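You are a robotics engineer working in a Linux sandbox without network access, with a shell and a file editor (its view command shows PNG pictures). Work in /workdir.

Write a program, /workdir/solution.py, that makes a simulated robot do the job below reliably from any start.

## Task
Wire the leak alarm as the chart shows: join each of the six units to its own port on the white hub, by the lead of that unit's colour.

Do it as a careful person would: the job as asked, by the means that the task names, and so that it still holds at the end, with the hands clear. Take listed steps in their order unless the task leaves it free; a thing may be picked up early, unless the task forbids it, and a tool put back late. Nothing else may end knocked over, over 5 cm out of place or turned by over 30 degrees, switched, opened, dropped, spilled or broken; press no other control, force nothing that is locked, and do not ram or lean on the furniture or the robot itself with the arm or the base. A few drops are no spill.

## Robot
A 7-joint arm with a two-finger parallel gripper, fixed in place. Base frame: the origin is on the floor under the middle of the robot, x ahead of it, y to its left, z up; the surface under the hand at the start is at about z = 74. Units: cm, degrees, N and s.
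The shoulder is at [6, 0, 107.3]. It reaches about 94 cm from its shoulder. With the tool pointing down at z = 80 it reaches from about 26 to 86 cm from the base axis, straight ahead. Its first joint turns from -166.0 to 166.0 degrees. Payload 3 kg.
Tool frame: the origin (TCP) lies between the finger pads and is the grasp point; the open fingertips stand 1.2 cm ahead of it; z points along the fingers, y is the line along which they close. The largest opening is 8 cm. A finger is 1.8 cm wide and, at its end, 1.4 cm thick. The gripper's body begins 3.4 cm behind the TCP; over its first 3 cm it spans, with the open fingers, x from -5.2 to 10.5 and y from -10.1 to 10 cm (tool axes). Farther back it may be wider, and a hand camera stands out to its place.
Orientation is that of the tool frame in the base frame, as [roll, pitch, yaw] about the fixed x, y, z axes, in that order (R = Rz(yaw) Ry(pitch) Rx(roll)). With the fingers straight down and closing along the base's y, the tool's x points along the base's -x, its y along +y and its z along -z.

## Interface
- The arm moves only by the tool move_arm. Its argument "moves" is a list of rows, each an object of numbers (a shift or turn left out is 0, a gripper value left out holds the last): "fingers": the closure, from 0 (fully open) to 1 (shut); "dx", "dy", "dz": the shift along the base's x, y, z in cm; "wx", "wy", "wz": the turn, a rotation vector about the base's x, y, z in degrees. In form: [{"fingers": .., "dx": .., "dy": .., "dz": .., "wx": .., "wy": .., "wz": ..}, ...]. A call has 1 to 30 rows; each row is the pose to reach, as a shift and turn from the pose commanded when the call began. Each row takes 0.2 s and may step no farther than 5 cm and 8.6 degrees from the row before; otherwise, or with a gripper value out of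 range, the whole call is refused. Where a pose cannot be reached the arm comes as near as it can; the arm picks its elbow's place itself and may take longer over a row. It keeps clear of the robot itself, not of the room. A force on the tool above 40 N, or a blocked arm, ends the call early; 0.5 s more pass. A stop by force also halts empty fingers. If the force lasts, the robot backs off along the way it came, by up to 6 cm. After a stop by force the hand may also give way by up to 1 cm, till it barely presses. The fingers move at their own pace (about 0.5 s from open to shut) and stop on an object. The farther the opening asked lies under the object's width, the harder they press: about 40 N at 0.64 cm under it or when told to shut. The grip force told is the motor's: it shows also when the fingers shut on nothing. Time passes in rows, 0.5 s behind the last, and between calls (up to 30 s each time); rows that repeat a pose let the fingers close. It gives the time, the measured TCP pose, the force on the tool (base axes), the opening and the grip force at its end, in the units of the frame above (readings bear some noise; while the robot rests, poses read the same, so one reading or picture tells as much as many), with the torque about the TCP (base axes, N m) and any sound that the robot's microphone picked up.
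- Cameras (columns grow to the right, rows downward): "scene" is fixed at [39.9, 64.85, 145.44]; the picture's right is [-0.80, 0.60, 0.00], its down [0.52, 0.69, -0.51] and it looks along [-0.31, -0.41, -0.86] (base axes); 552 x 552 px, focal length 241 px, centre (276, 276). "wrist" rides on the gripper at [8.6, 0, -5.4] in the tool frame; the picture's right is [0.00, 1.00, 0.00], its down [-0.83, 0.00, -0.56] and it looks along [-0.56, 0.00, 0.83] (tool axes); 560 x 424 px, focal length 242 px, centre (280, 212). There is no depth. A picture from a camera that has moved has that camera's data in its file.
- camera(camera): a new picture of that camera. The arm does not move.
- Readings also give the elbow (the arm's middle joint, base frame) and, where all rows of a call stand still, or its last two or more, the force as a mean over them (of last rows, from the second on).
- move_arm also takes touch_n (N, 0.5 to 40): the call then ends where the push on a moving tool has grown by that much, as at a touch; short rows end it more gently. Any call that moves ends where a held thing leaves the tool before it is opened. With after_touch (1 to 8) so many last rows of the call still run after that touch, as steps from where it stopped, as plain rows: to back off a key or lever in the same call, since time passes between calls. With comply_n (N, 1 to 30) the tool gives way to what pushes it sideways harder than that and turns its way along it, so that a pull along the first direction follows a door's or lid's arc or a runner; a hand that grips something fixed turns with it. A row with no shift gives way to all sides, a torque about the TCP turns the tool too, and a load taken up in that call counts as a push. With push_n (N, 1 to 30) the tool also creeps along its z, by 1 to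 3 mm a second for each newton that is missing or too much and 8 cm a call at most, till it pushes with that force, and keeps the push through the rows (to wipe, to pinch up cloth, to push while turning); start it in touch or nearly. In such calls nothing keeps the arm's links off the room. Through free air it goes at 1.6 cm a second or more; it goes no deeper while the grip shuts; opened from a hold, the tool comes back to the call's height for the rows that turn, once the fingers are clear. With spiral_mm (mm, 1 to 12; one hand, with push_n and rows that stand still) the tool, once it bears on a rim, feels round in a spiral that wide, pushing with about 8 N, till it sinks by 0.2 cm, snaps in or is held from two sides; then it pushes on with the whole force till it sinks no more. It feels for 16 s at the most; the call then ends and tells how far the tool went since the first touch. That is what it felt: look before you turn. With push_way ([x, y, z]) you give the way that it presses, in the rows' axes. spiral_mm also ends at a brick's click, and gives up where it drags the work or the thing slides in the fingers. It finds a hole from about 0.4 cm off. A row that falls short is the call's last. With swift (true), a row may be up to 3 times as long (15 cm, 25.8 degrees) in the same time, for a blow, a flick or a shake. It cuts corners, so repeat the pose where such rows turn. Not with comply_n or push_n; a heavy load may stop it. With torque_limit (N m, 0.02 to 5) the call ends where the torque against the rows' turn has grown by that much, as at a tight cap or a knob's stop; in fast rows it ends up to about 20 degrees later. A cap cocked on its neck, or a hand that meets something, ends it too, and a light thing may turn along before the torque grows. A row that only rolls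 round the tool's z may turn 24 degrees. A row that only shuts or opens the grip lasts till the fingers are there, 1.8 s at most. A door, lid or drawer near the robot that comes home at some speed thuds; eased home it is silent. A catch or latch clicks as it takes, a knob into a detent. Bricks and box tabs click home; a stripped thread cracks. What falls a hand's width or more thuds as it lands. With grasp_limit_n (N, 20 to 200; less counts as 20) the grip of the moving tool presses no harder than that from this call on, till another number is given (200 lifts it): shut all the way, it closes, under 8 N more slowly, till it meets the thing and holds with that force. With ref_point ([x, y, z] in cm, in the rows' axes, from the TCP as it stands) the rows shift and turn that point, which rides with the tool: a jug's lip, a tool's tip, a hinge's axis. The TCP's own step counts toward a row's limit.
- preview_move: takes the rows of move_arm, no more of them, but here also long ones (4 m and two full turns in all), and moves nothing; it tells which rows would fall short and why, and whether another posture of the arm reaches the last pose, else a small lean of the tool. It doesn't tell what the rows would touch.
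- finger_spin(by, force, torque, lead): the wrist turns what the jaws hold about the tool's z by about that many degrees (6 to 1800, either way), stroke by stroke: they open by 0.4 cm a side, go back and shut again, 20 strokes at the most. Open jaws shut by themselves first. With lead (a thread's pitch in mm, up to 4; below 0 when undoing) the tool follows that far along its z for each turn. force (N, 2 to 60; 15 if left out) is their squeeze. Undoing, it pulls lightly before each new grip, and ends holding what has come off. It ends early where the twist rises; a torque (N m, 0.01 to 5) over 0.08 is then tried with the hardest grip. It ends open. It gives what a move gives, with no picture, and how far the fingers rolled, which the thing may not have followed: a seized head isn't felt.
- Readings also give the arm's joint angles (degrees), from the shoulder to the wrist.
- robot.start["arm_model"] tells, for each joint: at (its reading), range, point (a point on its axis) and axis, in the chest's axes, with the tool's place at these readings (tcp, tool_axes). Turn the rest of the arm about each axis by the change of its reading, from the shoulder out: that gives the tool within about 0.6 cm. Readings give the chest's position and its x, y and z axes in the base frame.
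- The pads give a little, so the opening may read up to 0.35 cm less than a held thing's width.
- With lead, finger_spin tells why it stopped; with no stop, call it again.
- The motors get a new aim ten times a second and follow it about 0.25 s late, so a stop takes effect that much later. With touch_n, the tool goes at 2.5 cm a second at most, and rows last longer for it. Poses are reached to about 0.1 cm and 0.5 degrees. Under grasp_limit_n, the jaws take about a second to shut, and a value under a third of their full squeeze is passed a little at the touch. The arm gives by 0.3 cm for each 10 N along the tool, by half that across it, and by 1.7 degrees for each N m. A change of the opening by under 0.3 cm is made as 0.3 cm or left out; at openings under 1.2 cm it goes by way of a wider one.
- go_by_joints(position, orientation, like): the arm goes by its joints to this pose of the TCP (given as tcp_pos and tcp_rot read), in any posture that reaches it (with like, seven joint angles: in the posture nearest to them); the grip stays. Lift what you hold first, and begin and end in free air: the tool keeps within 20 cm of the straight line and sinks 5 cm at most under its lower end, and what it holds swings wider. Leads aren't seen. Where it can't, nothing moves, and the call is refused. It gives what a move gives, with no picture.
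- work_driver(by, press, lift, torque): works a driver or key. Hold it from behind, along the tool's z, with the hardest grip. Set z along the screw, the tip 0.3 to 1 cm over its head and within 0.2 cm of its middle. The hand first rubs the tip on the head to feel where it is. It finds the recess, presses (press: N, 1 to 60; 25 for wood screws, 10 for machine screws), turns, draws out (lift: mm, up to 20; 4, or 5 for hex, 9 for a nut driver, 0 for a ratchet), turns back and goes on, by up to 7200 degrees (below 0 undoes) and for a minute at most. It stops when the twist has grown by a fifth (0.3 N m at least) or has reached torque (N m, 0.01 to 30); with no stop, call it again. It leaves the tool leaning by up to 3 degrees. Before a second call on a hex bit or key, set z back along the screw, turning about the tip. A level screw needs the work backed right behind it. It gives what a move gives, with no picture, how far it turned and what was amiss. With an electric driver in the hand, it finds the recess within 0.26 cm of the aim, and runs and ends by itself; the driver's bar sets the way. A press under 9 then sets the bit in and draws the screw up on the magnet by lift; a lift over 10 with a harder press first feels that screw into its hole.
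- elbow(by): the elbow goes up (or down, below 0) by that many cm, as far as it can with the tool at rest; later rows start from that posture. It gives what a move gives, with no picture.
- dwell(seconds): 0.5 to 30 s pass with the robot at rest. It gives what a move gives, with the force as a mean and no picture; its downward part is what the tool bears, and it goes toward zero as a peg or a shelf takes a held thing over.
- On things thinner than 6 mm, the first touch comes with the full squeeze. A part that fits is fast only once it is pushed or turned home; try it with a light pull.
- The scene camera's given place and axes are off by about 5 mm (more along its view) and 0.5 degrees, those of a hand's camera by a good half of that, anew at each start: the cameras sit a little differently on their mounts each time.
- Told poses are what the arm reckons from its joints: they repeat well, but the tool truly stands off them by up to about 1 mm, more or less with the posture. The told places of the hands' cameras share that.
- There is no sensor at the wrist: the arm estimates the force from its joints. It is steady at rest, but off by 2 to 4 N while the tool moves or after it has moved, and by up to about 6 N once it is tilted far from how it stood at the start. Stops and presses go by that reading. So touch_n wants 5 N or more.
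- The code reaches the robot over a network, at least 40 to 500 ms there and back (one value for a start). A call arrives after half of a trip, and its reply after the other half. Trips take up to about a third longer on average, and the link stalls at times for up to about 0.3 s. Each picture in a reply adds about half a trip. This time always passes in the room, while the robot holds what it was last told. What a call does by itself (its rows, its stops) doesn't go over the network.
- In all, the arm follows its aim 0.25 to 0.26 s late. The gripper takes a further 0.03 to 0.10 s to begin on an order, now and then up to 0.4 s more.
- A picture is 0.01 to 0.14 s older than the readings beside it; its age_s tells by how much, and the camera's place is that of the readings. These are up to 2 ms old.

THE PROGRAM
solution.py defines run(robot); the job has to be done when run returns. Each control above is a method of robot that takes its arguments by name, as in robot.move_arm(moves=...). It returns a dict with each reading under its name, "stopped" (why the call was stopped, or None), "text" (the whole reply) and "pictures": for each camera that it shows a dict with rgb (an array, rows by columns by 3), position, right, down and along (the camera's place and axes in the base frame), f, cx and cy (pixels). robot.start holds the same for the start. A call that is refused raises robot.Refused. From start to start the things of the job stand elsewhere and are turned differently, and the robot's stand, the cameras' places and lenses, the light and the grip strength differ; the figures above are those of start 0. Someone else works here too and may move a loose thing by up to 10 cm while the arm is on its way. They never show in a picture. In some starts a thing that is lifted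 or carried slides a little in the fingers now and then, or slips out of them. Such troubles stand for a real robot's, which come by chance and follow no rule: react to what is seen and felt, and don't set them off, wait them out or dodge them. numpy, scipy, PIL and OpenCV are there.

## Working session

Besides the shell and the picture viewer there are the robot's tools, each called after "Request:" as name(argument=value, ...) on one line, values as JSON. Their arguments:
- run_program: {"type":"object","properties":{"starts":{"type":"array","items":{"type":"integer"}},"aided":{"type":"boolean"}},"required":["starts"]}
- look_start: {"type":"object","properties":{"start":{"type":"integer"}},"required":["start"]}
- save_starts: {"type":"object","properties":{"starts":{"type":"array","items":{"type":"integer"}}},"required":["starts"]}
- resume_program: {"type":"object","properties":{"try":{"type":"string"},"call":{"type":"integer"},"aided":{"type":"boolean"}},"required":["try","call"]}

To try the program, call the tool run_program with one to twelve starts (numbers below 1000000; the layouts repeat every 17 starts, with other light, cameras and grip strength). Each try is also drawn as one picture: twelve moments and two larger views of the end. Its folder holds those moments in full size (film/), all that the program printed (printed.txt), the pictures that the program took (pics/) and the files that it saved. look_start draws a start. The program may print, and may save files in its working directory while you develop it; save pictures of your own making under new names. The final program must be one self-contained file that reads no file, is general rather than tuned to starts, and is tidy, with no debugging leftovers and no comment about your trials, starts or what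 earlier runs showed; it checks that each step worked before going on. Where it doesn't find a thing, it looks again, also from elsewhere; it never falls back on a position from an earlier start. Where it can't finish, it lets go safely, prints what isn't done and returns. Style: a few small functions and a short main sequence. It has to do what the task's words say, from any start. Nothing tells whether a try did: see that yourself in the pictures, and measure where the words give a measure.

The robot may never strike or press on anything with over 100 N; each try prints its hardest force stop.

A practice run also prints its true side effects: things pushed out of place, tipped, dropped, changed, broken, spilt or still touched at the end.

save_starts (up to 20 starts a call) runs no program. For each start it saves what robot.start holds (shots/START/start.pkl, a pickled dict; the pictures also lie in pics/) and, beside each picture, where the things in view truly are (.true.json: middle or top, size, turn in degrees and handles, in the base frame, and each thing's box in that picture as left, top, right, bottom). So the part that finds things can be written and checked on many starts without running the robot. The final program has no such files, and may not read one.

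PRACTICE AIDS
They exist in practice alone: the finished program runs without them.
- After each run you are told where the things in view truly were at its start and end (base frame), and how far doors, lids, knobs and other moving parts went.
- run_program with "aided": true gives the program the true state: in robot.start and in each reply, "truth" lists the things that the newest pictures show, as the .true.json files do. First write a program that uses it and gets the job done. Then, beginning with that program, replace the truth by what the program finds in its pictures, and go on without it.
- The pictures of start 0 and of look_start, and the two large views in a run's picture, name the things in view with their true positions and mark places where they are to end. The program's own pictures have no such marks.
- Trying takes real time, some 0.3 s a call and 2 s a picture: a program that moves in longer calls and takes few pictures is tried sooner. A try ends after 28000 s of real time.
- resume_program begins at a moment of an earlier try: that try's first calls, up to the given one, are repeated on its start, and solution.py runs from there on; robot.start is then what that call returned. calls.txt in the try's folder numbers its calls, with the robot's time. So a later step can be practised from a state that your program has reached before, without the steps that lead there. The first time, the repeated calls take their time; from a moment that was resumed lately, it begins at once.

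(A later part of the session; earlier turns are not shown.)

```bash
cd /workdir && wc -l core.py job.py dev.py && cat core.py
```

```text
  498 core.py
  327 job.py
   43 dev.py
  868 total
import contextlib
import itertools
from typing import NamedTuple

import cv2
import numpy as np
from scipy import ndimage
from scipy.optimize import least_squares
from scipy.spatial.transform import Rotation

# Hue, saturation, and chroma beside a table of brightness 1.
TINTS = dict(red=(0, 0.81, 0.83), yellow=(50, 0.78, 0.98), green=(130, 0.56, 0.5), blue=(217, 0.77, 0.78), purple=(270, 0.57, 0.53))
TABLE, TABLE_EDGE, PORT_HEIGHT, PORT_PITCH, RING_RADIUS = 74.0, -33.0, 4.85, 2.8, 1.05
PLUG_RADIUS, PLUG_FRONT = 0.6, 1.45
PLUG_PROFILE = np.array([(-2.5, 0.19), (-2.45, 0.28), (-1.5, 0.44), (-1.3, 0.6), (1.35, 0.6), (1.45, 0.55)]).T
PIN = dict(red=0.9, purple=0.9, black=0.9, yellow=1.4, green=1.4, blue=1.4)
TILT, TIP_DROP, SAFE_HEIGHT, HANG = 25, 1.47, 14, 52
HUB_VIEWS = [(-12, 0, 18, 0, 0), (-9, 10, 13, -30, 20), (-7, 22, 12, 0, 25), (-8, 0, 9, 0, 25), (-7, -22, 12, 0, 25), (-9, -10, 13, 30, 20), (-5, 0, 15, 0, 0)]
FINGER_ROW, ROUNDS = 272, 36
AHEAD, LEFT, UP = np.eye(3)
FLAT = AHEAD + LEFT
HAND = np.vstack([np.mgrid[-x0:x1:5j, -y:y:15j, -z0:-z1:4j].reshape(3, -1).T for x0, x1, y, z0, z1 in (
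    (0.9, 0.9, 2.6, -1.2, 1), (1.1, 1.1, 3.6, 1, 3.4), (2.2, 2.2, 10.1, 3.4, 6), (3.3, 3.3, 10.1, 6, 11),
    (5.2, 0, 4, 4.5, 11), (0, 10.5, 2.6, 4.2, 11), (6, 6, 6, 11, 28))])


def way(heading):
    return np.array([np.cos(np.radians(heading)), np.sin(np.radians(heading)), 0])


def bearing(vector):
    return np.degrees(np.arctan2(vector[1], vector[0]))


def wrap(angle):
    return (angle + 180) % 360 - 180


def ramp(value, zero, one):
    return np.clip((value - zero) / (one - zero), 0, 1)


def attitude(heading, tilt, roll=0.0):
    return Rotation.from_euler("ZXY", [heading, roll, 180 - tilt], degrees=True)


def lattice(middle, first, second, half_first, half_second, step):
    """A grid of points round a middle; rows run along the first direction."""
    a, b = (np.arange(-round(half / step), round(half / step) + 1) * step for half in (half_first, half_second))
    return middle + a[:, None, None] * first + b[None, :, None] * second


class Plug(NamedTuple):
    colour: str
    middle: np.ndarray
    heading: float
    likeness: float = 1.0
    dip: float = 0.0

    def point(self, ahead, up=0.0):
        """A point in the plug's own axes; a dipping plug still has its front on the table."""
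        turn = Rotation.from_euler("ZY", [self.heading, self.dip], degrees=True)
        return self.middle + PLUG_FRONT * way(self.heading) + turn.apply([ahead - PLUG_FRONT, 0, up])


class Socket(NamedTuple):
    colour: str
    y: float
    name: str

    @property
    def place(self):
        return np.array([0, self.y, PORT_HEIGHT])


class Setback(Exception):
    """A step did not work out; the job goes on from a new look."""


class View:
    def __init__(self, picture, origin=np.zeros(3), turn=Rotation.identity()):
        axes = np.column_stack([picture[k] for k in ("right", "down", "along")])
        self.told = turn.inv().apply(picture["position"] - origin), turn.inv().as_matrix() @ axes
        self.place, self.axes = self.told
        self.f, self.centre = picture["f"], np.array([picture["cx"], picture["cy"]]) - 0.5
        rgb = picture["rgb"].astype(np.float32)
        pixels = rgb[:FINGER_ROW].reshape(-1, 3)
        grey = pixels[pixels.min(axis=1) >= 0.7 * pixels.max(axis=1)]
        self.rgb = rgb / np.median(grey, axis=0)

    def remount(self, mount):
        place, axes = self.told
        self.place, self.axes = place + axes @ mount[:3], axes @ Rotation.from_rotvec(mount[3:], degrees=True).as_matrix()
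        return self

    def project(self, points):
        local = (points - self.place) @ self.axes
        return self.centre + self.f * local[..., :2] / np.maximum(local[..., 2:], 0.1)

    def cast(self, pixel, height):
        ray = self.axes @ np.r_[(pixel - self.centre) / self.f, 1]
        return self.place + ray * (height - self.place[2]) / ray[2]

    def sample(self, points):
        uv = self.project(points).astype(np.float32)
        return cv2.remap(self.rgb[:FINGER_ROW], uv[..., 0], uv[..., 1], cv2.INTER_LINEAR, borderValue=(np.nan,) * 3)


def paint(rgb, evenly_lit=False):
    """How much of each lead colour every pixel holds, from 0 to 1."""
    rgb = cv2.GaussianBlur(np.nan_to_num(rgb, nan=1.0), (0, 0), 0.6)
    hue, saturation, value = cv2.split(cv2.cvtColor(rgb, cv2.COLOR_RGB2HSV))
    chroma = saturation * value
    shares = {"black": ramp(value, 0.68, 0.35) * ramp(chroma, 0.16, 0.08)}
    for name, (own_hue, own_saturation, own_chroma) in TINTS.items():
        strength = ramp(chroma / own_chroma, 0.15, 0.7) if evenly_lit else ramp(chroma, 0.06, 0.14)
        shares[name] = np.minimum(strength, ramp(saturation / own_saturation, 0.2, 0.8)) * ramp(abs(wrap(hue - own_hue)), 32, 20)
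    return shares


def spot_ports(view):
    """Six blobs of six colours in a row at the ports' pitch, left to right, or None."""
    blobs = []
    for name, share in paint(view.rgb).items():
        _, _, stats, middles = cv2.connectedComponentsWithStats((share > 0.4).astype(np.uint8))
        for (_, _, w, h, area), middle in zip(stats[1:], middles[1:]):
            point = view.cast(middle, TABLE + PORT_HEIGHT)
            scale = (point - view.place) @ view.axes[:, 2] / view.f
            if scale > 0 and 0.5 < area * scale**2 < 6 and max(w, h) * scale < 4:
                blobs.append((name, point))
    best, found = 0.6, None
    points = np.array([point for _, point in blobs])
    for left, right in itertools.permutations(points, 2):
        if abs(np.linalg.norm(right - left) / PORT_PITCH - 5) < 0.5 and np.cross(right - view.place, left - view.place)[2] > 0:
            gaps = np.linalg.norm(np.linspace(left, right, 6)[:, None] - points, axis=2)
            row = dict(blobs[i] for i in gaps.argmin(axis=1))
            if len(row) == 6 and gaps.min(axis=1).max() < best:
                best, found = gaps.min(axis=1).max(), row
    return found


def ring_pixel(view, middle, heading):
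    """Pixel of the middle of the coloured ring that lies near this point, or None."""
    for _ in range(4):
        grid = lattice(middle, UP, way(heading + 90), 1.4, 1.4, 0.04)
        pale, radius = view.sample(grid).min(axis=2), np.linalg.norm(grid - middle, axis=2)
        if np.isnan(pale).any():
            return None
        white, dark = np.percentile(pale[radius > 1.2], 70), np.median(pale[radius < 0.8])
        ink = np.clip(2 * (white - pale) / max(white - dark, 0.01) - 0.5, 0, 1) * (radius < 1.35)
        ink[radius < 0.5] = 1
        middle = np.tensordot(ink, grid, 2) / ink.sum()
    return view.project(middle) if abs(ink.sum() * 0.04**2 / (np.pi * RING_RADIUS**2) - 1) < 0.25 else None


def fit_hub(views):
    """The hub's middle and heading, fitted together with the error of the camera's mount."""
    def port(x, k):
        return [x[0], x[1], PORT_HEIGHT] + (2.5 - k) * PORT_PITCH * way(x[2] + 90)

    def misfit(x):
        return np.concatenate([v.remount(x[3:]).project(port(x, k)) - pixel for v, k, pixel in seen] + [1.5 * x[3:]])

    x = np.zeros(9)
    for _ in range(3):
        seen = [(v, k, ring_pixel(v.remount(x[3:]), port(x, k), x[2])) for v in views for k in range(6)]
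        seen = [sight for sight in seen if sight[2] is not None]
        x = least_squares(misfit, x, loss="soft_l1").x
    log('hub', len(seen), np.median(abs(misfit(x))), x)
    return np.array([x[0], x[1], 0]), x[2], x[3:]


def spot_units(view, side):
    """The sockets on one side of the hub: silver rims with one colour all round them."""
    step = 0.04
    grid = lattice(PORT_HEIGHT * UP + 22.5 * side * LEFT, UP, LEFT, 1.4, 11.5, step)
    rgb = np.nan_to_num(view.sample(grid))
    radius = np.linalg.norm(lattice(0, UP, LEFT, 1, 1, step), axis=2)
    rim, near, around = ((radius > a) & (radius < b) for a, b in ((0.22, 0.4), (-1, 0.7), (0.55, 1)))
    match = cv2.filter2D(rgb.min(axis=2), -1, rim / rim.sum() - near / near.sum())
    match -= cv2.filter2D(rgb.max(axis=2), -1, (radius < 0.2) / (radius < 0.2).sum() - near / near.sum())
    found = {}
    for name, share in paint(rgb).items():
        score = match * (cv2.erode(share, around.astype(np.uint8)) > 0.4) * (abs(grid[..., 2] - PORT_HEIGHT) < 0.4)
        if score.max() > 0.03:
            found[name] = score.max(), grid[np.unravel_index(score.argmax(), score.shape)]
    return found


class Chart:
    """The table seen from straight above, pieced together from views."""

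    def __init__(self, views, middle, half_depth, half_width, step, height=0.5):
        self.step, self.grid = step, lattice(middle * FLAT + height * UP, AHEAD, LEFT, half_depth, half_width, step)
        layers = np.array([v.sample(self.grid) for v in views])
        ranges = np.array([np.linalg.norm(self.grid - v.place, axis=2) for v in views]) + 1e3 * np.isnan(layers[..., 0])
        self.rgb = np.take_along_axis(layers, ranges.argmin(axis=0)[None, ..., None], 0)[0]
        x, y = self.grid[..., 0], self.grid[..., 1]
        self.rgb[(x > -0.6) & (abs(y) < 38) | (x < TABLE_EDGE)] = np.nan
        value = np.nan_to_num(self.rgb.max(axis=2), nan=1.0)
        light = ndimage.uniform_filter(ndimage.grey_closing(ndimage.uniform_filter(value, 3), int(3 / step)), int(3 / step))
        self.shares = paint(self.rgb / np.clip(light, 0.5, 1.1)[..., None], evenly_lit=True)
        self.masks = {colour: share > 0.35 for colour, share in self.shares.items()}
        tinted = np.any([self.masks[colour] for colour in TINTS], axis=0)
        from_plugs = ndimage.distance_transform_edt(~ndimage.binary_opening(tinted, iterations=round(0.3 / step))) * step
        # Dark pixels by a coloured plug are its shadow or its pin, unless they join a black lead farther off.
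        dark = self.shares["black"] > np.where(from_plugs < 0.9, 0.9, 0.45)
        self.masks["black"] = ndimage.binary_propagation(dark & (from_plugs > 2), np.ones((3, 3)), dark)

    def others(self, colour):
        return np.any([mask for name, mask in self.masks.items() if name != colour], axis=0)

    def clutter(self, plug):
        """The area of cords and plugs that lie where the fingers go to take this plug."""
        offset = self.grid - plug.middle
        t, s = offset @ way(plug.heading), abs(offset @ way(plug.heading + 90))
        blocked = self.others(plug.colour) & ~(self.masks["black"] & (s < 1)) | self.masks[plug.colour] & (s > 1.1)
        return (blocked & (t > -2.6) & (t < 1.5) & (s < 2.6)).sum() * self.step**2

    def room(self, colour):
        """Every cell's distance from the nearest lead of another colour, the board or the table's edge."""
        bare = ~self.others(colour) & ~np.isnan(self.rgb[..., 0])
        return ndimage.distance_transform_edt(np.pad(bare, 1))[1:-1, 1:-1] * self.step

    def pinned(self, plug):
        """The share of a lead that lies beyond the first place where it runs under something, seen from this plug."""
        pieces, _ = ndimage.label(self.masks[plug.colour], np.ones((3, 3)))
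        own = pieces[np.linalg.norm(self.grid - plug.middle, axis=2) < 0.6].max()
        return 1 - (pieces == own).sum() / (pieces > 0).sum() if own else 1

    def touch(self, first, second):
        return (ndimage.binary_dilation(self.masks[first], iterations=3) & self.masks[second]).sum() > 3

    def length_from(self, colour, end):
        """Every cell's distance from an end of a lead, along that lead, up to 20."""
        cord = ndimage.binary_dilation(self.masks[colour], iterations=round(0.7 / self.step))
        reached, length = np.linalg.norm(self.grid - end, axis=2) < 1, 0
        for _ in range(20):
            length = length + ~reached
            reached = ndimage.binary_dilation(reached, iterations=round(1.2 / self.step), mask=cord)
        return length

    def dangling(self):
        """Whether a lead shows far thicker than it would on the table, as it does when it hangs from the hand."""
        return any(ndimage.binary_opening(mask, iterations=round(0.3 / self.step)).sum() * self.step**2 > 22 for mask in self.masks.values())

    def pinches(self, colour, end):
        """Where two fingers fit round a plug or a single strand: how well, the place, its heading and its length from the end."""
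        offsets = lattice(0, AHEAD, LEFT, 3.2, 3.2, self.step)
        others, own = (mask.astype(np.float32) * self.step**2 for mask in (self.others(colour), self.masks[colour]))
        share, length, found = self.shares[colour], self.length_from(colour, end), []
        blurred = cv2.GaussianBlur(share, (0, 0), 0.35 / self.step)
        for heading in range(0, 180, 15):
            t, s = abs(offsets @ way(heading)), abs(offsets @ way(heading + 90))
            line, hand = (t < 1.2) & (s < 0.13), (t < 1.2) & (s < 2.45)
            filled, thickness = (cv2.filter2D(image, -1, line / line.sum()) for image in (share, blurred))
            crowding = 2 * cv2.filter2D(others, -1, 1.0 * hand) + cv2.filter2D(own, -1, 1.0 * hand * (s > 0.85))
            score = np.where(filled > 0.4, filled - np.sqrt(abs(crowding)) - 0.7 * (abs(thickness - 0.6) < 0.14), -9)
            peaks = (filled > 0.4) & (score == ndimage.maximum_filter(score, round(1 / self.step)))
            found += zip(score[peaks], self.grid[peaks], itertools.repeat(heading), length[peaks])
        return found

    def refine(self, plug):
        """The place and heading at which a plug's shape best covers its colour."""
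        near = np.linalg.norm(self.grid - plug.middle, axis=2) < 4
        cells, share = self.grid[near] - plug.middle, self.shares[plug.colour][near]

        def misfit(x):
            t, s = ((cells - [x[0], x[1], 0]) @ way(plug.heading + x[2] + turn) for turn in (0, 90))
            return ramp(np.interp(t, *PLUG_PROFILE) - abs(s), -0.15, 0.15) * ramp(PLUG_FRONT - t, -0.15, 0.15) - share

        x = least_squares(misfit, np.zeros(3), x_scale=[0.1, 0.1, 3]).x
        return plug._replace(middle=plug.middle + [x[0], x[1], 0], heading=plug.heading + x[2])

    def gap(self, socket):
        """How far the plug stands out of this socket, or None where there is none."""
        x, s = self.grid[..., 0], abs(self.grid[..., 1] - socket.y)
        share, zone = self.shares[socket.colour], (x < -1.8) & (x > -6) & (s < 1.1)
        gaps = np.arange(-0.5, 1.6, 0.05)
        errors = [abs((s < np.interp(x + PLUG_FRONT + gap, *PLUG_PROFILE)) - share)[zone].sum() for gap in gaps]
        return gaps[np.argmin(errors)] if share[(x < -1.8) & (x > -2.7) & (s < 0.4)].mean() > 0.45 else None

    def plugs(self, colour):
        """Up to two plugs of this colour, the clearest first."""
        offsets = lattice(0, AHEAD, LEFT, 3.6, 3.6, self.step)
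        scores = []
        headings = np.arange(-180, 180, 10)
        for heading in headings:
            t, s = offsets @ way(heading), abs(offsets @ way(heading + 90))
            body, tail = (abs(t) < 1.35) & (s < 0.55), (t < -1.5) & (t > -3.2) & (s < 0.25)
            flanks, nose = (abs(t) < 1.4) & (s > 0.8) & (s < 1.3), (t > 1.7) & (t < 3) & (s < 0.4)
            kernel = body / body.sum() + 0.25 * tail / tail.sum() - 0.6 * flanks / flanks.sum() - 0.25 * nose / nose.sum()
            scores.append(cv2.filter2D(self.shares[colour], -1, kernel, borderType=cv2.BORDER_CONSTANT))
        best, score, found = np.argmax(scores, axis=0), np.max(scores, axis=0), []
        while len(found) < 2 and score.max() > 0.68:
            cell = np.unravel_index(score.argmax(), score.shape)
            found.append(Plug(colour, self.grid[cell] + 0.1 * UP, headings[best[cell]], score[cell]))
            offset = self.grid - self.grid[cell]
            score[(abs(offset @ way(found[-1].heading)) < 3.4) & (abs(offset @ way(found[-1].heading + 90)) < 1)] = 0
        return found


def outline(view, plug, corner, size):
    """The plug's shape as it would show in this square of the picture."""
    angles = np.linspace(0, 2 * np.pi, 24)[:, None]
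    rim = np.cos(angles) * way(plug.heading + 90) + np.sin(angles) * (plug.point(0, 1) - plug.point(0))
    rings = [4 * (view.project(plug.point(ahead) + radius * rim) - corner) + 1.5 for ahead, radius in PLUG_PROFILE.T]
    mask = np.zeros((4 * size, 4 * size), np.float32)
    for pair in zip(rings, rings[1:]):
        cv2.fillConvexPoly(mask, cv2.convexHull(np.vstack(pair).round().astype(np.int32)), 1)
    return cv2.resize(mask, (size, size), interpolation=cv2.INTER_AREA)


def measure_dip(view, plug):
    """Seen from behind, a plug whose cord props up its tail looks shorter; gives the plug with its dip, or None if it is gone."""
    corner = view.project(plug.middle).round().astype(int) - [32, 38]
    crop = view.rgb[corner[1] - 8:corner[1] + 72, corner[0] - 8:corner[0] + 72]
    value = cv2.GaussianBlur(crop.max(axis=2), (0, 0), 0.6)
    darkness = -np.log(np.clip(value, *np.percentile(value, [4, 50])) + 0.01)
    share, fits = np.float32(darkness if plug.colour == "black" else paint(crop, evenly_lit=True)[plug.colour]), []
    for dip in range(0, 25, 2):
        mask = outline(view, plug._replace(dip=dip), corner, 64)
        edges = cv2.GaussianBlur(mask, (0, 0), 0.7) - cv2.GaussianBlur(mask, (0, 0), 3)
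        fits.append((cv2.matchTemplate(share, edges / np.linalg.norm(edges), cv2.TM_CCORR).max(), dip, mask))
    _, dip, mask = max(fits, key=lambda fit: fit[0])
    filled = (paint(crop)[plug.colour][8:-8, 8:-8] * mask).sum() / mask.sum()
    log('hover', filled, dip, *[p for p in true_plugs(plug.colour) if np.linalg.norm(p.middle - plug.middle) < 3])
    return plug._replace(dip=dip * (dip > 3)) if filled > 0.6 else None


class Pose(NamedTuple):
    place: np.ndarray
    heading: float = 0.0
    tilt: float = TILT

    def shifted(self, shift):
        return self._replace(place=self.place + shift)


class Arm:
    """The robot, worked in a frame that can be moved onto the board."""

    def __init__(self, robot):
        self.robot, self.reading = robot, robot.start
        self.origin, self.turn, self.mount = np.zeros(3), Rotation.identity(), np.zeros(6)
        self.shoulder = np.array(robot.start["chest position"]) + robot.start["arm_model"]["point"][0]
        self.seated, self.misses, self.snapped = [], [], False

    def reframe(self, origin, heading):
        turn = Rotation.from_euler("z", heading, degrees=True)
        self.shoulder = turn.inv().apply(self.shoulder - origin)
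        self.origin, self.turn = self.origin + self.turn.apply(origin), self.turn * turn

    @property
    def rotation(self):
        return self.turn.inv() * Rotation.from_euler("xyz", self.reading["tcp_rot"], degrees=True)

    @property
    def pose(self):
        heading, _, pitch = self.rotation.as_euler("ZXY", degrees=True)
        return Pose(self.turn.inv().apply(self.reading["tcp_pos"] - self.origin), heading, wrap(180 - pitch))

    @property
    def holding(self):
        return self.reading["gripper_width"] > 0.15 and self.reading["finger_force"] > 5

    def reaches(self, pose):
        axis = attitude(pose.heading, pose.tilt).apply(UP)
        wrist = pose.place - 21 * axis - self.shoulder
        return 24 < np.hypot(wrist @ axis, np.linalg.norm(np.cross(wrist, axis)) - 8.8) < 70.5

    def nearest(self, pose):
        """This pose, drawn toward the shoulder if it lies too far out."""
        inward = way(bearing(self.shoulder - pose.place))
        return next((pose.shifted(step * inward) for step in range(40) if self.reaches(pose.shifted(step * inward))), pose)

    def fits(self, pose):
        """Whether the hand reaches this pose and keeps off the board, the chart and the seated plugs."""
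        x, y, z = (pose.place + attitude(pose.heading, pose.tilt).apply(HAND)).T
        hits = (x > -1) & (abs(y) < 39) & (z < 13) | (x > 6 + 0.35 * z) & (abs(y) < 24) & (z < 41)
        for socket in self.seated:
            hits |= (x > -4.5) & (abs(y - socket.y) < 1.3) & (z < 6)
        return self.reaches(pose) and not hits.any()

    def call(self, rows, **options):
        try:
            self.reading = self.robot.move_arm(moves=rows, **options)
        except self.robot.Refused as refusal:
            log('REFUSED', refusal)
            return str(refusal)
        self.snapped |= "snap" in self.reading["text"]
        return self.reading["stopped"]

    def flatten(self, pose):
        """A pose as five numbers, with the heading that lies within the wrist's range."""
        middle = bearing(pose.place - self.shoulder) + 45
        return np.r_[pose.place, middle + wrap(pose.heading - middle), pose.tilt]

    def move(self, *poses, opening=None, pace=4.0, **options):
        """Go through the poses; gives why the arm stopped early, or None."""
        path = [self.flatten(self.pose)]
        for goal in map(self.flatten, poses):
            step = goal - path[-1]
            count = int(max(np.linalg.norm(step[:3]) / pace, np.linalg.norm(step[3:]) / 7)) + 1
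            path += list(np.linspace(path[-1], goal, count + 1)[1:])
        path = path[1:] + path[-1:]
        grip = {} if opening is None else {"fingers": 1 - opening / 8}
        for first in range(0, len(path), 30):
            rows = []
            for point in path[first:first + 30]:
                shift = self.turn.apply(point[:3] - self.pose.place)
                twist = self.turn.apply((attitude(*point[3:]) * self.rotation.inv()).as_rotvec(degrees=True))
                rows.append(dict(zip(("dx", "dy", "dz", "wx", "wy", "wz"), np.r_[shift, twist].tolist()), **grip))
            stopped = self.call(rows, **options)
            error = self.flatten(self.pose) - point
            if stopped or np.linalg.norm(error[:3]) > 1.5 or np.linalg.norm(wrap(error[3:])) > 4:
                if not stopped: log('SHORT', point, error, self.reading['joint angles'])  #dev
                return stopped or "out of reach"
        return None

    def travel(self, pose, height=SAFE_HEIGHT, **options):
        """Up, across and down, so as to pass over the board and the cords."""
        here = self.pose
        over = [p.shifted(max(height - p.place[2], 0) * UP) for p in (here, pose)]
        return self.move(*over, pose, **options)

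    def untwist(self):
        """Bring the elbow back to the top, so that no joint drifts to the end of its range."""
        like = [bearing(self.turn.apply(self.pose.place - self.shoulder)), 0, 0, 125, 0, 70, 0]
        before = self.reading['joint angles']  #dev
        with contextlib.suppress(self.robot.Refused):
            self.reading = self.robot.go_by_joints(position=self.reading["tcp_pos"], orientation=self.reading["tcp_rot"], like=like)
        log('untwist', np.round(before), np.round(self.reading['joint angles']))

    def grip(self, opening):
        self.call([{"fingers": 1 - opening / 8}] * 3)
        return self.reading["gripper_width"]

    def picture(self):
        return self.robot.camera(camera="wrist")["pictures"]["wrist"]

    def look(self, picture=None):
        return View(picture or self.picture(), self.origin, self.turn).remount(self.mount)


def find_hub(arm):
    """Look round for the hub and move the arm's frame roughly onto it; gives the ports, left to right."""
    start = bearing(arm.pose.place - arm.shoulder)
    ports = spot_ports(View(arm.robot.start["pictures"]["wrist"]))
    for heading in np.clip(start + np.sign(start) * np.array([-20, 20, -60, 60, -100, 0, -40]), -110, 110):
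        if not ports:
            arm.move(Pose(arm.shoulder + 38 * way(heading) - 2 * UP, heading, 15))
            ports = spot_ports(arm.look())
    if not ports:
        raise Setback("the hub was not found")
    row = np.array(list(ports.values()))
    arm.reframe(row.mean(axis=0) - PORT_HEIGHT * UP, bearing(row[0] - row[-1]) - 90)
    return [Socket(colour, (2.5 - k) * PORT_PITCH, "port") for k, colour in enumerate(ports)]


def feel_table(arm):
    """Touch a bare spot with the fingertips and put the frame's floor there."""
    arm.move(Pose(np.array([-14, 0, 26]), 0, -5), opening=2.2)
    arm.untwist()
    table = Chart([arm.look()], -16 * AHEAD, 12, 27, 0.15)
    spot = table.grid.reshape(-1, 3)[table.room(None).argmax()] * FLAT
    arm.travel(Pose(spot + 3.5 * UP))
    if not arm.move(Pose(spot), touch_n=6, pace=0.15):
        raise Setback("the table was not felt")
    log('table', arm.pose.place, arm.origin, arm.reading['ft_force'])
    arm.reframe((arm.pose.place[2] - TIP_DROP) * UP, 0)
    arm.move(arm.pose.shifted(12 * UP))


def find_board(arm):
    """Move the arm's frame exactly onto the hub; gives the twelve sockets."""
    ports = find_hub(arm)
    feel_table(arm)
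    pictures = []
    for x, y, z, heading, tilt in HUB_VIEWS:
        arm.move(Pose(np.array([x, y, z]), heading, tilt))
        pictures.append(arm.picture())
    middle, heading, arm.mount = fit_hub([arm.look(picture) for picture in pictures])
    arm.reframe(middle, heading)
    units = {}
    for side, picture in ((1, pictures[2]), (-1, pictures[4])):
        units.update({colour: Socket(colour, place[1], "unit") for colour, (_, place) in spot_units(arm.look(picture), side).items()})
    return [*units.values(), *ports]


def survey(arm):
    views = []
    for y in sorted((-32, 0, 32), reverse=bool(arm.pose.place[1] > 0)):
        arm.travel(Pose(np.array([-16, y, 30]), 0, -12))
        views.append(arm.look())
        if y == 0:
            arm.untwist()
    return Chart(views, -16 * AHEAD, 19, 60, 0.15)
```

```bash
cd /workdir && cat job.py && cat dev.py && cat lg.sh && cat ed.py
```

```text
def look_down(arm, place):
    """A close chart of the table round a place."""
    pose = Pose(np.array([min(place[0] + 6, -2), place[1], SAFE_HEIGHT]), 0, -10)
    while not arm.reaches(pose) and pose.tilt < 4:
        pose = Pose(pose.place + 0.8 * way(bearing(arm.shoulder - pose.place)), 0, pose.tilt + 2)
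    arm.travel(pose, opening=2.2)
    return Chart([arm.look()], place, 7, 7, 0.08)


def grasp_pose(plug):
    return Pose(plug.point(-0.8, TIP_DROP + 0.08 - PLUG_RADIUS), plug.heading, TILT - plug.dip)


def take(arm, pose, least_width):
    """Go down on a lead and shut the fingers on it."""
    if not arm.move(pose.shifted(1.3 * UP), touch_n=12, pace=1):
        arm.move(pose, touch_n=7, pace=0.2)
    short = arm.pose.place[2] - pose.place[2]
    width = arm.grip(0) if short < 0.22 else 0
    log('take', short, width, arm.reading['finger_force'])
    if not least_width < width < 1.3:
        arm.misses.append(pose.place)
        raise Setback("the fingers did not close on the lead")


def pick(arm, plug):
    """Take a plug from behind, fingers leaning forward; gives where its front lies from the TCP when it is level."""
    found = None if arm.travel(grasp_pose(plug).shifted(4 * UP)) else measure_dip(arm.look(), plug)
    if not found or not arm.fits(grasp_pose(found)):
        arm.misses.append(plug.middle)
        raise Setback("the plug can't be taken where it was seen")
    take(arm, grasp_pose(found), 0.9)
    front = arm.rotation.inv().apply(found.point(PLUG_FRONT) - arm.pose.place)
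    return attitude(0, TILT).apply(front) * (AHEAD + UP)


def carry(arm, *poses, pace=3, **options):
    stopped = arm.move(*poses, pace=pace, **options)
    if stopped or not arm.holding:
        raise Setback(stopped or "the lead slipped from the fingers")


def shed(arm, place):
    """Turn the open hand to and fro low over this place, so that a cord slides off the finger it has caught."""
    log('SHED', place)
    for heading in (0, 100, -80, 0):
        arm.move(Pose(place * FLAT + 7 * UP, heading, 0), opening=8, touch_n=15)


def withdraw(arm):
    """Open the fingers and lift the hand, feeling for a cord that holds it back."""
    arm.move(arm.pose.shifted(2.5 * UP), touch_n=10)
    arm.grip(8)
    for _ in range(3):
        here = arm.pose
        if not arm.move(arm.nearest(here._replace(place=np.array([-16, here.place[1], 26]))), touch_n=10) or not arm.reading["stopped"]:
            return
        shed(arm, here.place[1] * LEFT - 14 * AHEAD)


def let_go(arm):
    """Set down whatever is held. A pinched cord is let go higher, or it would spring up over the fingers."""
    here, cord = arm.pose, arm.reading["gripper_width"] < 0.9
    if arm.holding and here.place[2] > 2.5:
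        low = here._replace(place=np.array([np.clip(here.place[0], -20, -13), here.place[1], 5.5 if cord else 1.9]))
        arm.move(low.shifted(max(here.place[2] - 6, 3) * UP), low.shifted(3 * UP), pace=2)
        arm.move(low, touch_n=7, pace=0.3)
    arm.grip(8 if arm.pose.place[2] > 4 and arm.pose.place[0] < -8 else 2.2)
    withdraw(arm)


def lay_out(arm, spot, last):
    """Lift a lead till it hangs clear of the others, lay its far end on the spot and end in the last pose."""
    here, high = arm.pose, last._replace(tilt=TILT * way(last.heading)[0])
    over = spot + 6 * AHEAD
    path = [-14, here.place[1], HANG], over + HANG * UP, over + 42 * UP, [-22, (2 * spot[1] + last.place[1]) / 3, 28]
    lifted, hanging, *lowered = (arm.nearest(high._replace(place=np.array(place))) for place in path)
    carry(arm, here.shifted(8 * UP), lifted, touch_n=12)
    carry(arm, hanging)
    arm.robot.dwell(seconds=1)
    carry(arm, *lowered, arm.nearest(last), pace=2)


def push(arm, force, **options):
    """Push the held plug ahead, unless it has snapped in."""
    if not arm.snapped:
        arm.call([{}] * 6, push_way=arm.turn.apply(AHEAD).tolist(), push_n=force, **options)
        log('push', force, *options.values(), arm.pose.place, arm.turn.inv().apply(arm.reading['ft_force']), arm.reading['gripper_width'], arm.snapped)


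def push_home(arm, seat):
    """Push lightly, then firmly if the pin is in the hole; failing that, feel for the hole and give way to side loads."""
    arm.snapped = False
    arm.move(seat.shifted(0.3 * AHEAD), touch_n=7, pace=0.2)
    log('touch', arm.pose.place - seat.place)
    push(arm, 18)
    if arm.pose.place[0] - seat.place[0] > -1:
        push(arm, 30)
        push(arm, 30, comply_n=3)
    push(arm, 30, spiral_mm=5)
    push(arm, 30, comply_n=3)
    return arm.snapped


def leave(arm):
    """Ease the push and take the hand off the seated plug."""
    force = -arm.turn.inv().apply(arm.reading["ft_force"])[0]
    arm.move(arm.pose.shifted(-0.015 * max(force, 0) * AHEAD))
    arm.grip(1.5)
    withdraw(arm)


def insert(arm, front, socket):
    """Bring the held plug to its socket and push it home; gives whether it snapped in."""
    seat = Pose(socket.place - front)
    carry(arm, seat.shifted(-7 * AHEAD + 3 * UP), seat.shifted(-(PIN[socket.colour] + 1) * AHEAD), pace=2)
    arm.look(); log('pre', socket.name, 1.0, seat.place, *[p._replace(middle=p.middle + PLUG_FRONT * AHEAD - arm.pose.place - front) for p in true_plugs(socket.colour) if np.linalg.norm(p.middle - arm.pose.place) < 3])  #dev
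    if push_home(arm, seat):
        leave(arm)
        arm.seated.append(socket)
    else:
        arm.look(); log('NOSNAP', *true_plugs(socket.colour))  #dev
        arm.move(seat.shifted(-3 * AHEAD), pace=0.5)
    return arm.snapped


def missed(arm, place):
    return sum(np.linalg.norm((place - miss) * FLAT) < 1.5 for miss in arm.misses)


def awkwardness(arm, chart, plug):
    pose = grasp_pose(plug)
    return chart.clutter(plug) + (not arm.fits(pose)) + missed(arm, pose.place) // 2 + (plug.likeness < 0.9)


def best_pinch(arm, chart, colour, end):
    """The best pose to pinch a lead near this end, with the turn that points the end ahead and the length to the end."""
    options = []
    for score, place, heading, length in chart.pinches(colour, end):
        heading += 180 * ((end - place) @ way(heading) < 0)
        for turn in (0, 180):
            pose = Pose(place * FLAT + 1.27 * UP, wrap(heading + turn), 0)
            options.append((0.04 * length + 0.001 * abs(pose.heading) + 0.001 * turn + 0.5 * missed(arm, place) - score, pose, turn, length))
    for _, pose, turn, length in sorted(options, key=lambda option: option[0]):
        if arm.fits(pose):
            return pose, turn, length
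    arm.misses.append(end)
    raise Setback("there is no room for the fingers")


def shift_lead(arm, table, colour, end, goal, spot):
    """Pinch a lead near an end that can't be taken as it lies, and lay that end toward the goal."""
    rough, turn, length = best_pinch(arm, table, colour, end)
    pose, _, _ = best_pinch(arm, look_down(arm, rough.place), colour, rough.place * FLAT)
    turn = (turn + 180 * (abs(wrap(pose.heading - rough.heading)) > 90)) % 360
    log('SHIFT', colour, end, pose.place, pose.heading, turn, length, goal, spot)
    arm.travel(pose.shifted(4 * UP), opening=1.9)
    take(arm, pose, 0.15)
    anchors = [socket.place * FLAT for socket in arm.seated if socket.colour == colour]
    for anchor in anchors:
        slack = max(np.linalg.norm(pose.place - anchor), 36 - length)
        goal = anchor + (goal - anchor) * min(slack / np.linalg.norm(goal - anchor), 1)
        carry(arm, pose.shifted(9 * UP), Pose(goal + 10 * UP, turn, 0), Pose(goal - min(length, 6) * AHEAD + 8 * UP, turn, 0), touch_n=10)
    if not anchors:
        lay_out(arm, spot, Pose(goal - min(length, 6) * AHEAD + 12 * UP, turn, 0))
    let_go(arm)


def roomiest(arm, table, colour, penalty, height=HANG):
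    """The place, within reach from this height, that has most room for a plug, less a penalty by its y."""
    places, room = table.grid[::7, ::7].reshape(-1, 3) * FLAT, table.room(colour)[::7, ::7].ravel()
    cost = penalty(places[:, 1]) + 0.25 * abs(places[:, 0] + 16) + 10 * (abs(places[:, 0] + 18) > 6) - np.minimum(room, 7)
    return next(places[k] for k in np.argsort(cost) if arm.reaches(Pose(places[k] + 6 * AHEAD + height * UP)))


class Plan:
    """What to do next, judged from a survey of the table."""

    def __init__(self, arm, sockets):
        self.arm, self.table = arm, survey(arm)
        self.ends, self.open = {}, {}
        for socket in sockets:
            self.ends.setdefault(socket.colour, []).append(socket.y)
            if socket not in arm.seated:
                self.open.setdefault(socket.colour, []).append(socket)
        self.plugs = {colour: self.table.plugs(colour)[:len(left)] for colour, left in self.open.items()}

    def depth(self, colour, y):
        """How deep y lies in the stretch that this lead will cover when it is plugged in."""
        return np.minimum(y - min(self.ends[colour]), max(self.ends[colour]) - y) + 3

    def blocked(self, colour, others):
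        return any(self.depth(colour, plug.middle[1]) > 0 for other in others for plug in self.plugs[other])

    def detours(self, first, colours):
        """How many of these leads have to be put aside, if this one is taken first and no plug is to be buried."""
        rest = colours - {first}
        return self.blocked(first, rest) + min((self.detours(colour, rest) for colour in rest), default=0)

    def choose(self, parked):
        """The lead to take, its plug (or None), and whether it is only to be put out of the way."""
        options = []
        for colour, left in self.open.items():
            rest = set(self.open) - {colour}
            crossed = any(self.table.touch(colour, other) for other in self.ends if other != colour)
            in_the_way = any(self.blocked(other, {colour}) for other in rest) or crossed
            blocked = len(left) == 2 and self.blocked(colour, rest)
            park = blocked and in_the_way and parked.count(colour) < 2
            cost = self.detours(colour, set(self.open)) + (0.2 + 2 * parked.count(colour) if park else 8 * blocked) - 20 * (len(left) == 1)
            for plug in self.plugs[colour]:
                trouble = min(3 * awkwardness(self.arm, self.table, plug), 2.5) + missed(self.arm, plug.middle) + 6 * crossed * self.table.pinned(plug)
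                options.append((cost + trouble + 0.005 * abs(left[0].y), colour, plug, park))
            options.append((cost + 12, colour, None, park))
        return min(options, key=lambda option: option[0])[1:]

    def landing(self, colour):
        """Where the free end of a lead should lie while the other end is in its socket."""
        unit, port = self.ends[colour]
        loose = np.array([p.middle[1] for other in self.open if other != colour for p in self.plugs[other]])

        def penalty(y):
            swept = (loose > np.minimum(y, unit)[:, None] - 3) & (loose < np.maximum(y, unit)[:, None] + 3)
            return 0.06 * abs(y - port) + 0.3 * np.maximum(8 - abs(y - unit), 0) + 10 * (abs(y - unit) > 25) + 0.8 * swept.sum(axis=1)

        return roomiest(self.arm, self.table, colour, penalty)

    def parking(self, colour):
        """Two places for a lead's ends that the other leads will not cover."""
        def covered(y):
            return sum(4 * ramp(self.depth(other, y), -3, 0) for other in self.open if other != colour) + 0.02 * abs(y)

        inner = roomiest(self.arm, self.table, colour, covered)
        return roomiest(self.arm, self.table, colour, lambda y: covered(y) + 0.8 * abs(abs(y - inner[1]) - 11), 2), inner


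def work(arm, sockets, parked):
    """Put one more plug in, or bring a lead to where that can be done."""
    plan = Plan(arm, sockets)
    if plan.table.dangling():
        shed(arm, roomiest(arm, plan.table, None, lambda y: 0.02 * abs(y)))
        return withdraw(arm)
    colour, seen, park = plan.choose(parked)
    socket, begun = plan.open[colour][0], len(plan.open[colour]) == 1
    goal, spot = plan.parking(colour) if park else (socket.place - 12 * AHEAD, plan.landing(colour))
    aside = (spot, spot) if begun else plan.parking(colour)
    log('NEXT', colour, 'PARK' if park else socket.name, seen, goal[:2], spot[:2])
    if seen is None:
        cells = plan.table.grid[plan.table.masks[colour]]
        if not len(cells):
            raise Setback("a lead is not to be seen")
        return shift_lead(arm, plan.table, colour, cells[np.linalg.norm(cells - plan.ends[colour][0] * LEFT, axis=1).argmax()], *aside)
    close = look_down(arm, seen.middle)
    near = sorted(map(close.refine, close.plugs(colour)), key=lambda p: np.linalg.norm(p.middle - seen.middle))
    if not near or np.linalg.norm(near[0].middle - seen.middle) > 2.5:
        arm.misses.append(seen.middle)
        raise Setback("the plug is no longer where it was")
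    plug = near[0]
    log('top', plug, close.clutter(plug), arm.fits(grasp_pose(plug)))
    if awkwardness(arm, close, plug) > 0.15:
        return shift_lead(arm, plan.table, colour, plug.middle, *aside)
    front = pick(arm, plug)
    if begun:
        carry(arm, arm.pose.shifted(12 * UP), Pose(goal * FLAT + 16 * UP), pace=2)
    else:
        lay_out(arm, spot, Pose(goal * FLAT + 12 * UP))
    if park:
        parked.append(colour)
        let_go(arm)
    elif not insert(arm, front, socket):
        beside = roomiest(arm, plan.table, colour, lambda y: 0.2 * abs(y - socket.y) + np.maximum(7 - abs(y - spot[1]), 0), 2)
        carry(arm, arm.pose.shifted(5 * UP - 4 * AHEAD), Pose((spot if begun else beside) + 3 * AHEAD + 9 * UP))
        let_go(arm)


def press_again(arm, socket, gap):
    pose = grasp_pose(Plug(socket.colour, socket.place - (PLUG_FRONT + gap) * AHEAD, 0))
    arm.travel(pose.shifted(3 * UP), opening=1.5)
    if not arm.move(pose, touch_n=7, pace=0.3) and arm.grip(0) > 0.9:
        arm.snapped = False
        push(arm, 30)
    leave(arm)


def inspect(arm):
    """Look at every seated plug from above; press home those that stand out and strike off those that are gone."""
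    for y in (22.5, 0, -22.5):
        arm.travel(Pose(np.array([-2, y, 18]), 0, -5))
        row = Chart([arm.look()], y * LEFT - 3 * AHEAD, 4, 10, 0.05, PORT_HEIGHT)
        for socket in [s for s in arm.seated if abs(s.y - y) < 9]:
            gap = row.gap(socket)
            log('gap', socket.colour, socket.name, gap, *[p for p in true_plugs(socket.colour) if np.linalg.norm(p.middle - socket.place) < 3])
            if gap is None:
                arm.seated.remove(socket)
            elif gap > 0.35:
                log('REPRESS')
                press_again(arm, socket, gap)


def wire(arm, sockets):
    parked = []
    for _ in range(ROUNDS):
        try:
            work(arm, sockets, parked)
        except Setback as why:
            log('SETBACK', why, arm.pose.place)
            let_go(arm)
        if len(arm.seated) == len(sockets):
            inspect(arm)
        if len(arm.seated) == len(sockets):
            break
    survey(arm); log('END', len(arm.seated), _)  #dev


def run(robot):
    arm = Arm(robot)
    try:
        sockets = find_board(arm)
    except Setback as why:
        print("Nothing is wired:", why)
        return
    wire(arm, sockets)
    arm.travel(Pose(np.array([-16, 0, 30]), 0, 0))
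    for socket in sockets:
        if socket not in arm.seated:
            print(f"Not done: the {socket.colour} lead is not in its {socket.name}.")


# ---- development wrapper ----
import pickle as _pickle, sys as _sys
class _Logged:
    def __init__(s, robot):
        s._r = robot; s.start = robot.start; s.Refused = robot.Refused; s.n = 0; s.calls = 0; s.last = robot.start; s.truth = None
    def __getattr__(s, name):
        def call(**kw):
            r = getattr(s._r, name)(**kw); s.calls += 1
            if name == 'camera':
                s.truth = r.get('truth')
                f = _sys._getframe(1); arm = s.arm = f.f_locals.get('self'); g = f.f_back if f.f_back.f_code.co_name != 'look' else f.f_back.f_back; tag = '/'.join(x.f_code.co_name for x in (g, g.f_back))
                pic = dict(r['pictures']['wrist']); pic['rgb'] = cv2.imencode('.png', pic['rgb'])[1]
                _pickle.dump(dict(pic=pic, truth=r.get('truth'), call=s.calls, tag=tag, origin=arm.origin, turn=arm.turn.as_quat(), mount=arm.mount, shoulder=arm.shoulder,
                                  state={k: v for k, v in s.last.items() if k not in ('pictures', 'truth')}), open(f'p{s.n:03d}.pkl', 'wb'))
                s.n += 1
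            elif 'tcp_pos' in r:
                s.last = r
                odd = [l for l in r['text'].split('\n') if l.startswith(('heard', 'the tool went', 'stopped', 'row ', 'fell', 'short')) or ':' not in l]
                odd = [l[:110] for l in odd if 'changed by as much' not in l and 'sank and bears' not in l]
                if odd: log('  .', _sys._getframe(3).f_code.co_name, *odd)
            return r
        return call
_R = None
def log(*a):
    with open('log.txt', 'a') as f, np.printoptions(precision=2, suppress=True):
        print(f'[c{_R.calls} p{_R.n} {_R.last["clock"]:.0f}s]', *[f'{x:.2f}' if isinstance(x, (float, np.floating)) else (f'<{x.colour} {x.middle} h{x.heading:.0f} L{x.likeness:.2f}>' if isinstance(x, Plug) else x) for x in a], file=f)
def true_plugs(colour):
    out = []; arm = _R.arm
    for t in _R.truth or []:
        if t['name'] == colour + ' plug':
            h = t.get('yaw', 0) + 90 - arm.turn.as_euler('ZYX', degrees=True)[0]
            out.append(Plug(colour, arm.turn.inv().apply(np.array(t['centre']) - arm.origin) - way(h) * (0.2 if PIN[colour] > 1 else -0.05), wrap(h), t.get('tilt', 90) - 90.))
    return out
_run = run
def run(robot):
    global _R
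    _R = _Logged(robot)
    try:
        _run(_R)
    except Exception:
        import traceback; log(traceback.format_exc()); raise
#!/bin/bash
# compact log: lg.sh RUN [pattern]
grep -E "${2:-NEXT|SHIFT|SETBACK|NOSNAP|END|stopped|SHORT|Trace|Error|thud}" runs/$1/log.txt | sed -E 's/np\.(float64|int64)//g; s/array//g; s/ clock.*//; s/^\[c([0-9]+) p([0-9]+) [0-9]+s\]/c\1 p\2/; s/the lead was lost or caught on its way/lost/; s/ +/ /g; s/([0-9]\.[0-9])[0-9]+/\1/g; s/ p-?0>/>/g; s/ 0\.6 ?\]/]/g; s/; the commanded pose[^[]*//; s/Pose\(place=//; s/<[a-z]+ /</g' | cut -c1-${3:-170}
def sub(s,a,b):
    assert s.count(a)==1,(s.count(a),a)
    return s.replace(a,b)
def block(s,a,b,new):
    i=s.index(a);j=s.index(b,i) if b else len(s)
    return s[:i]+new+s[j:]
```

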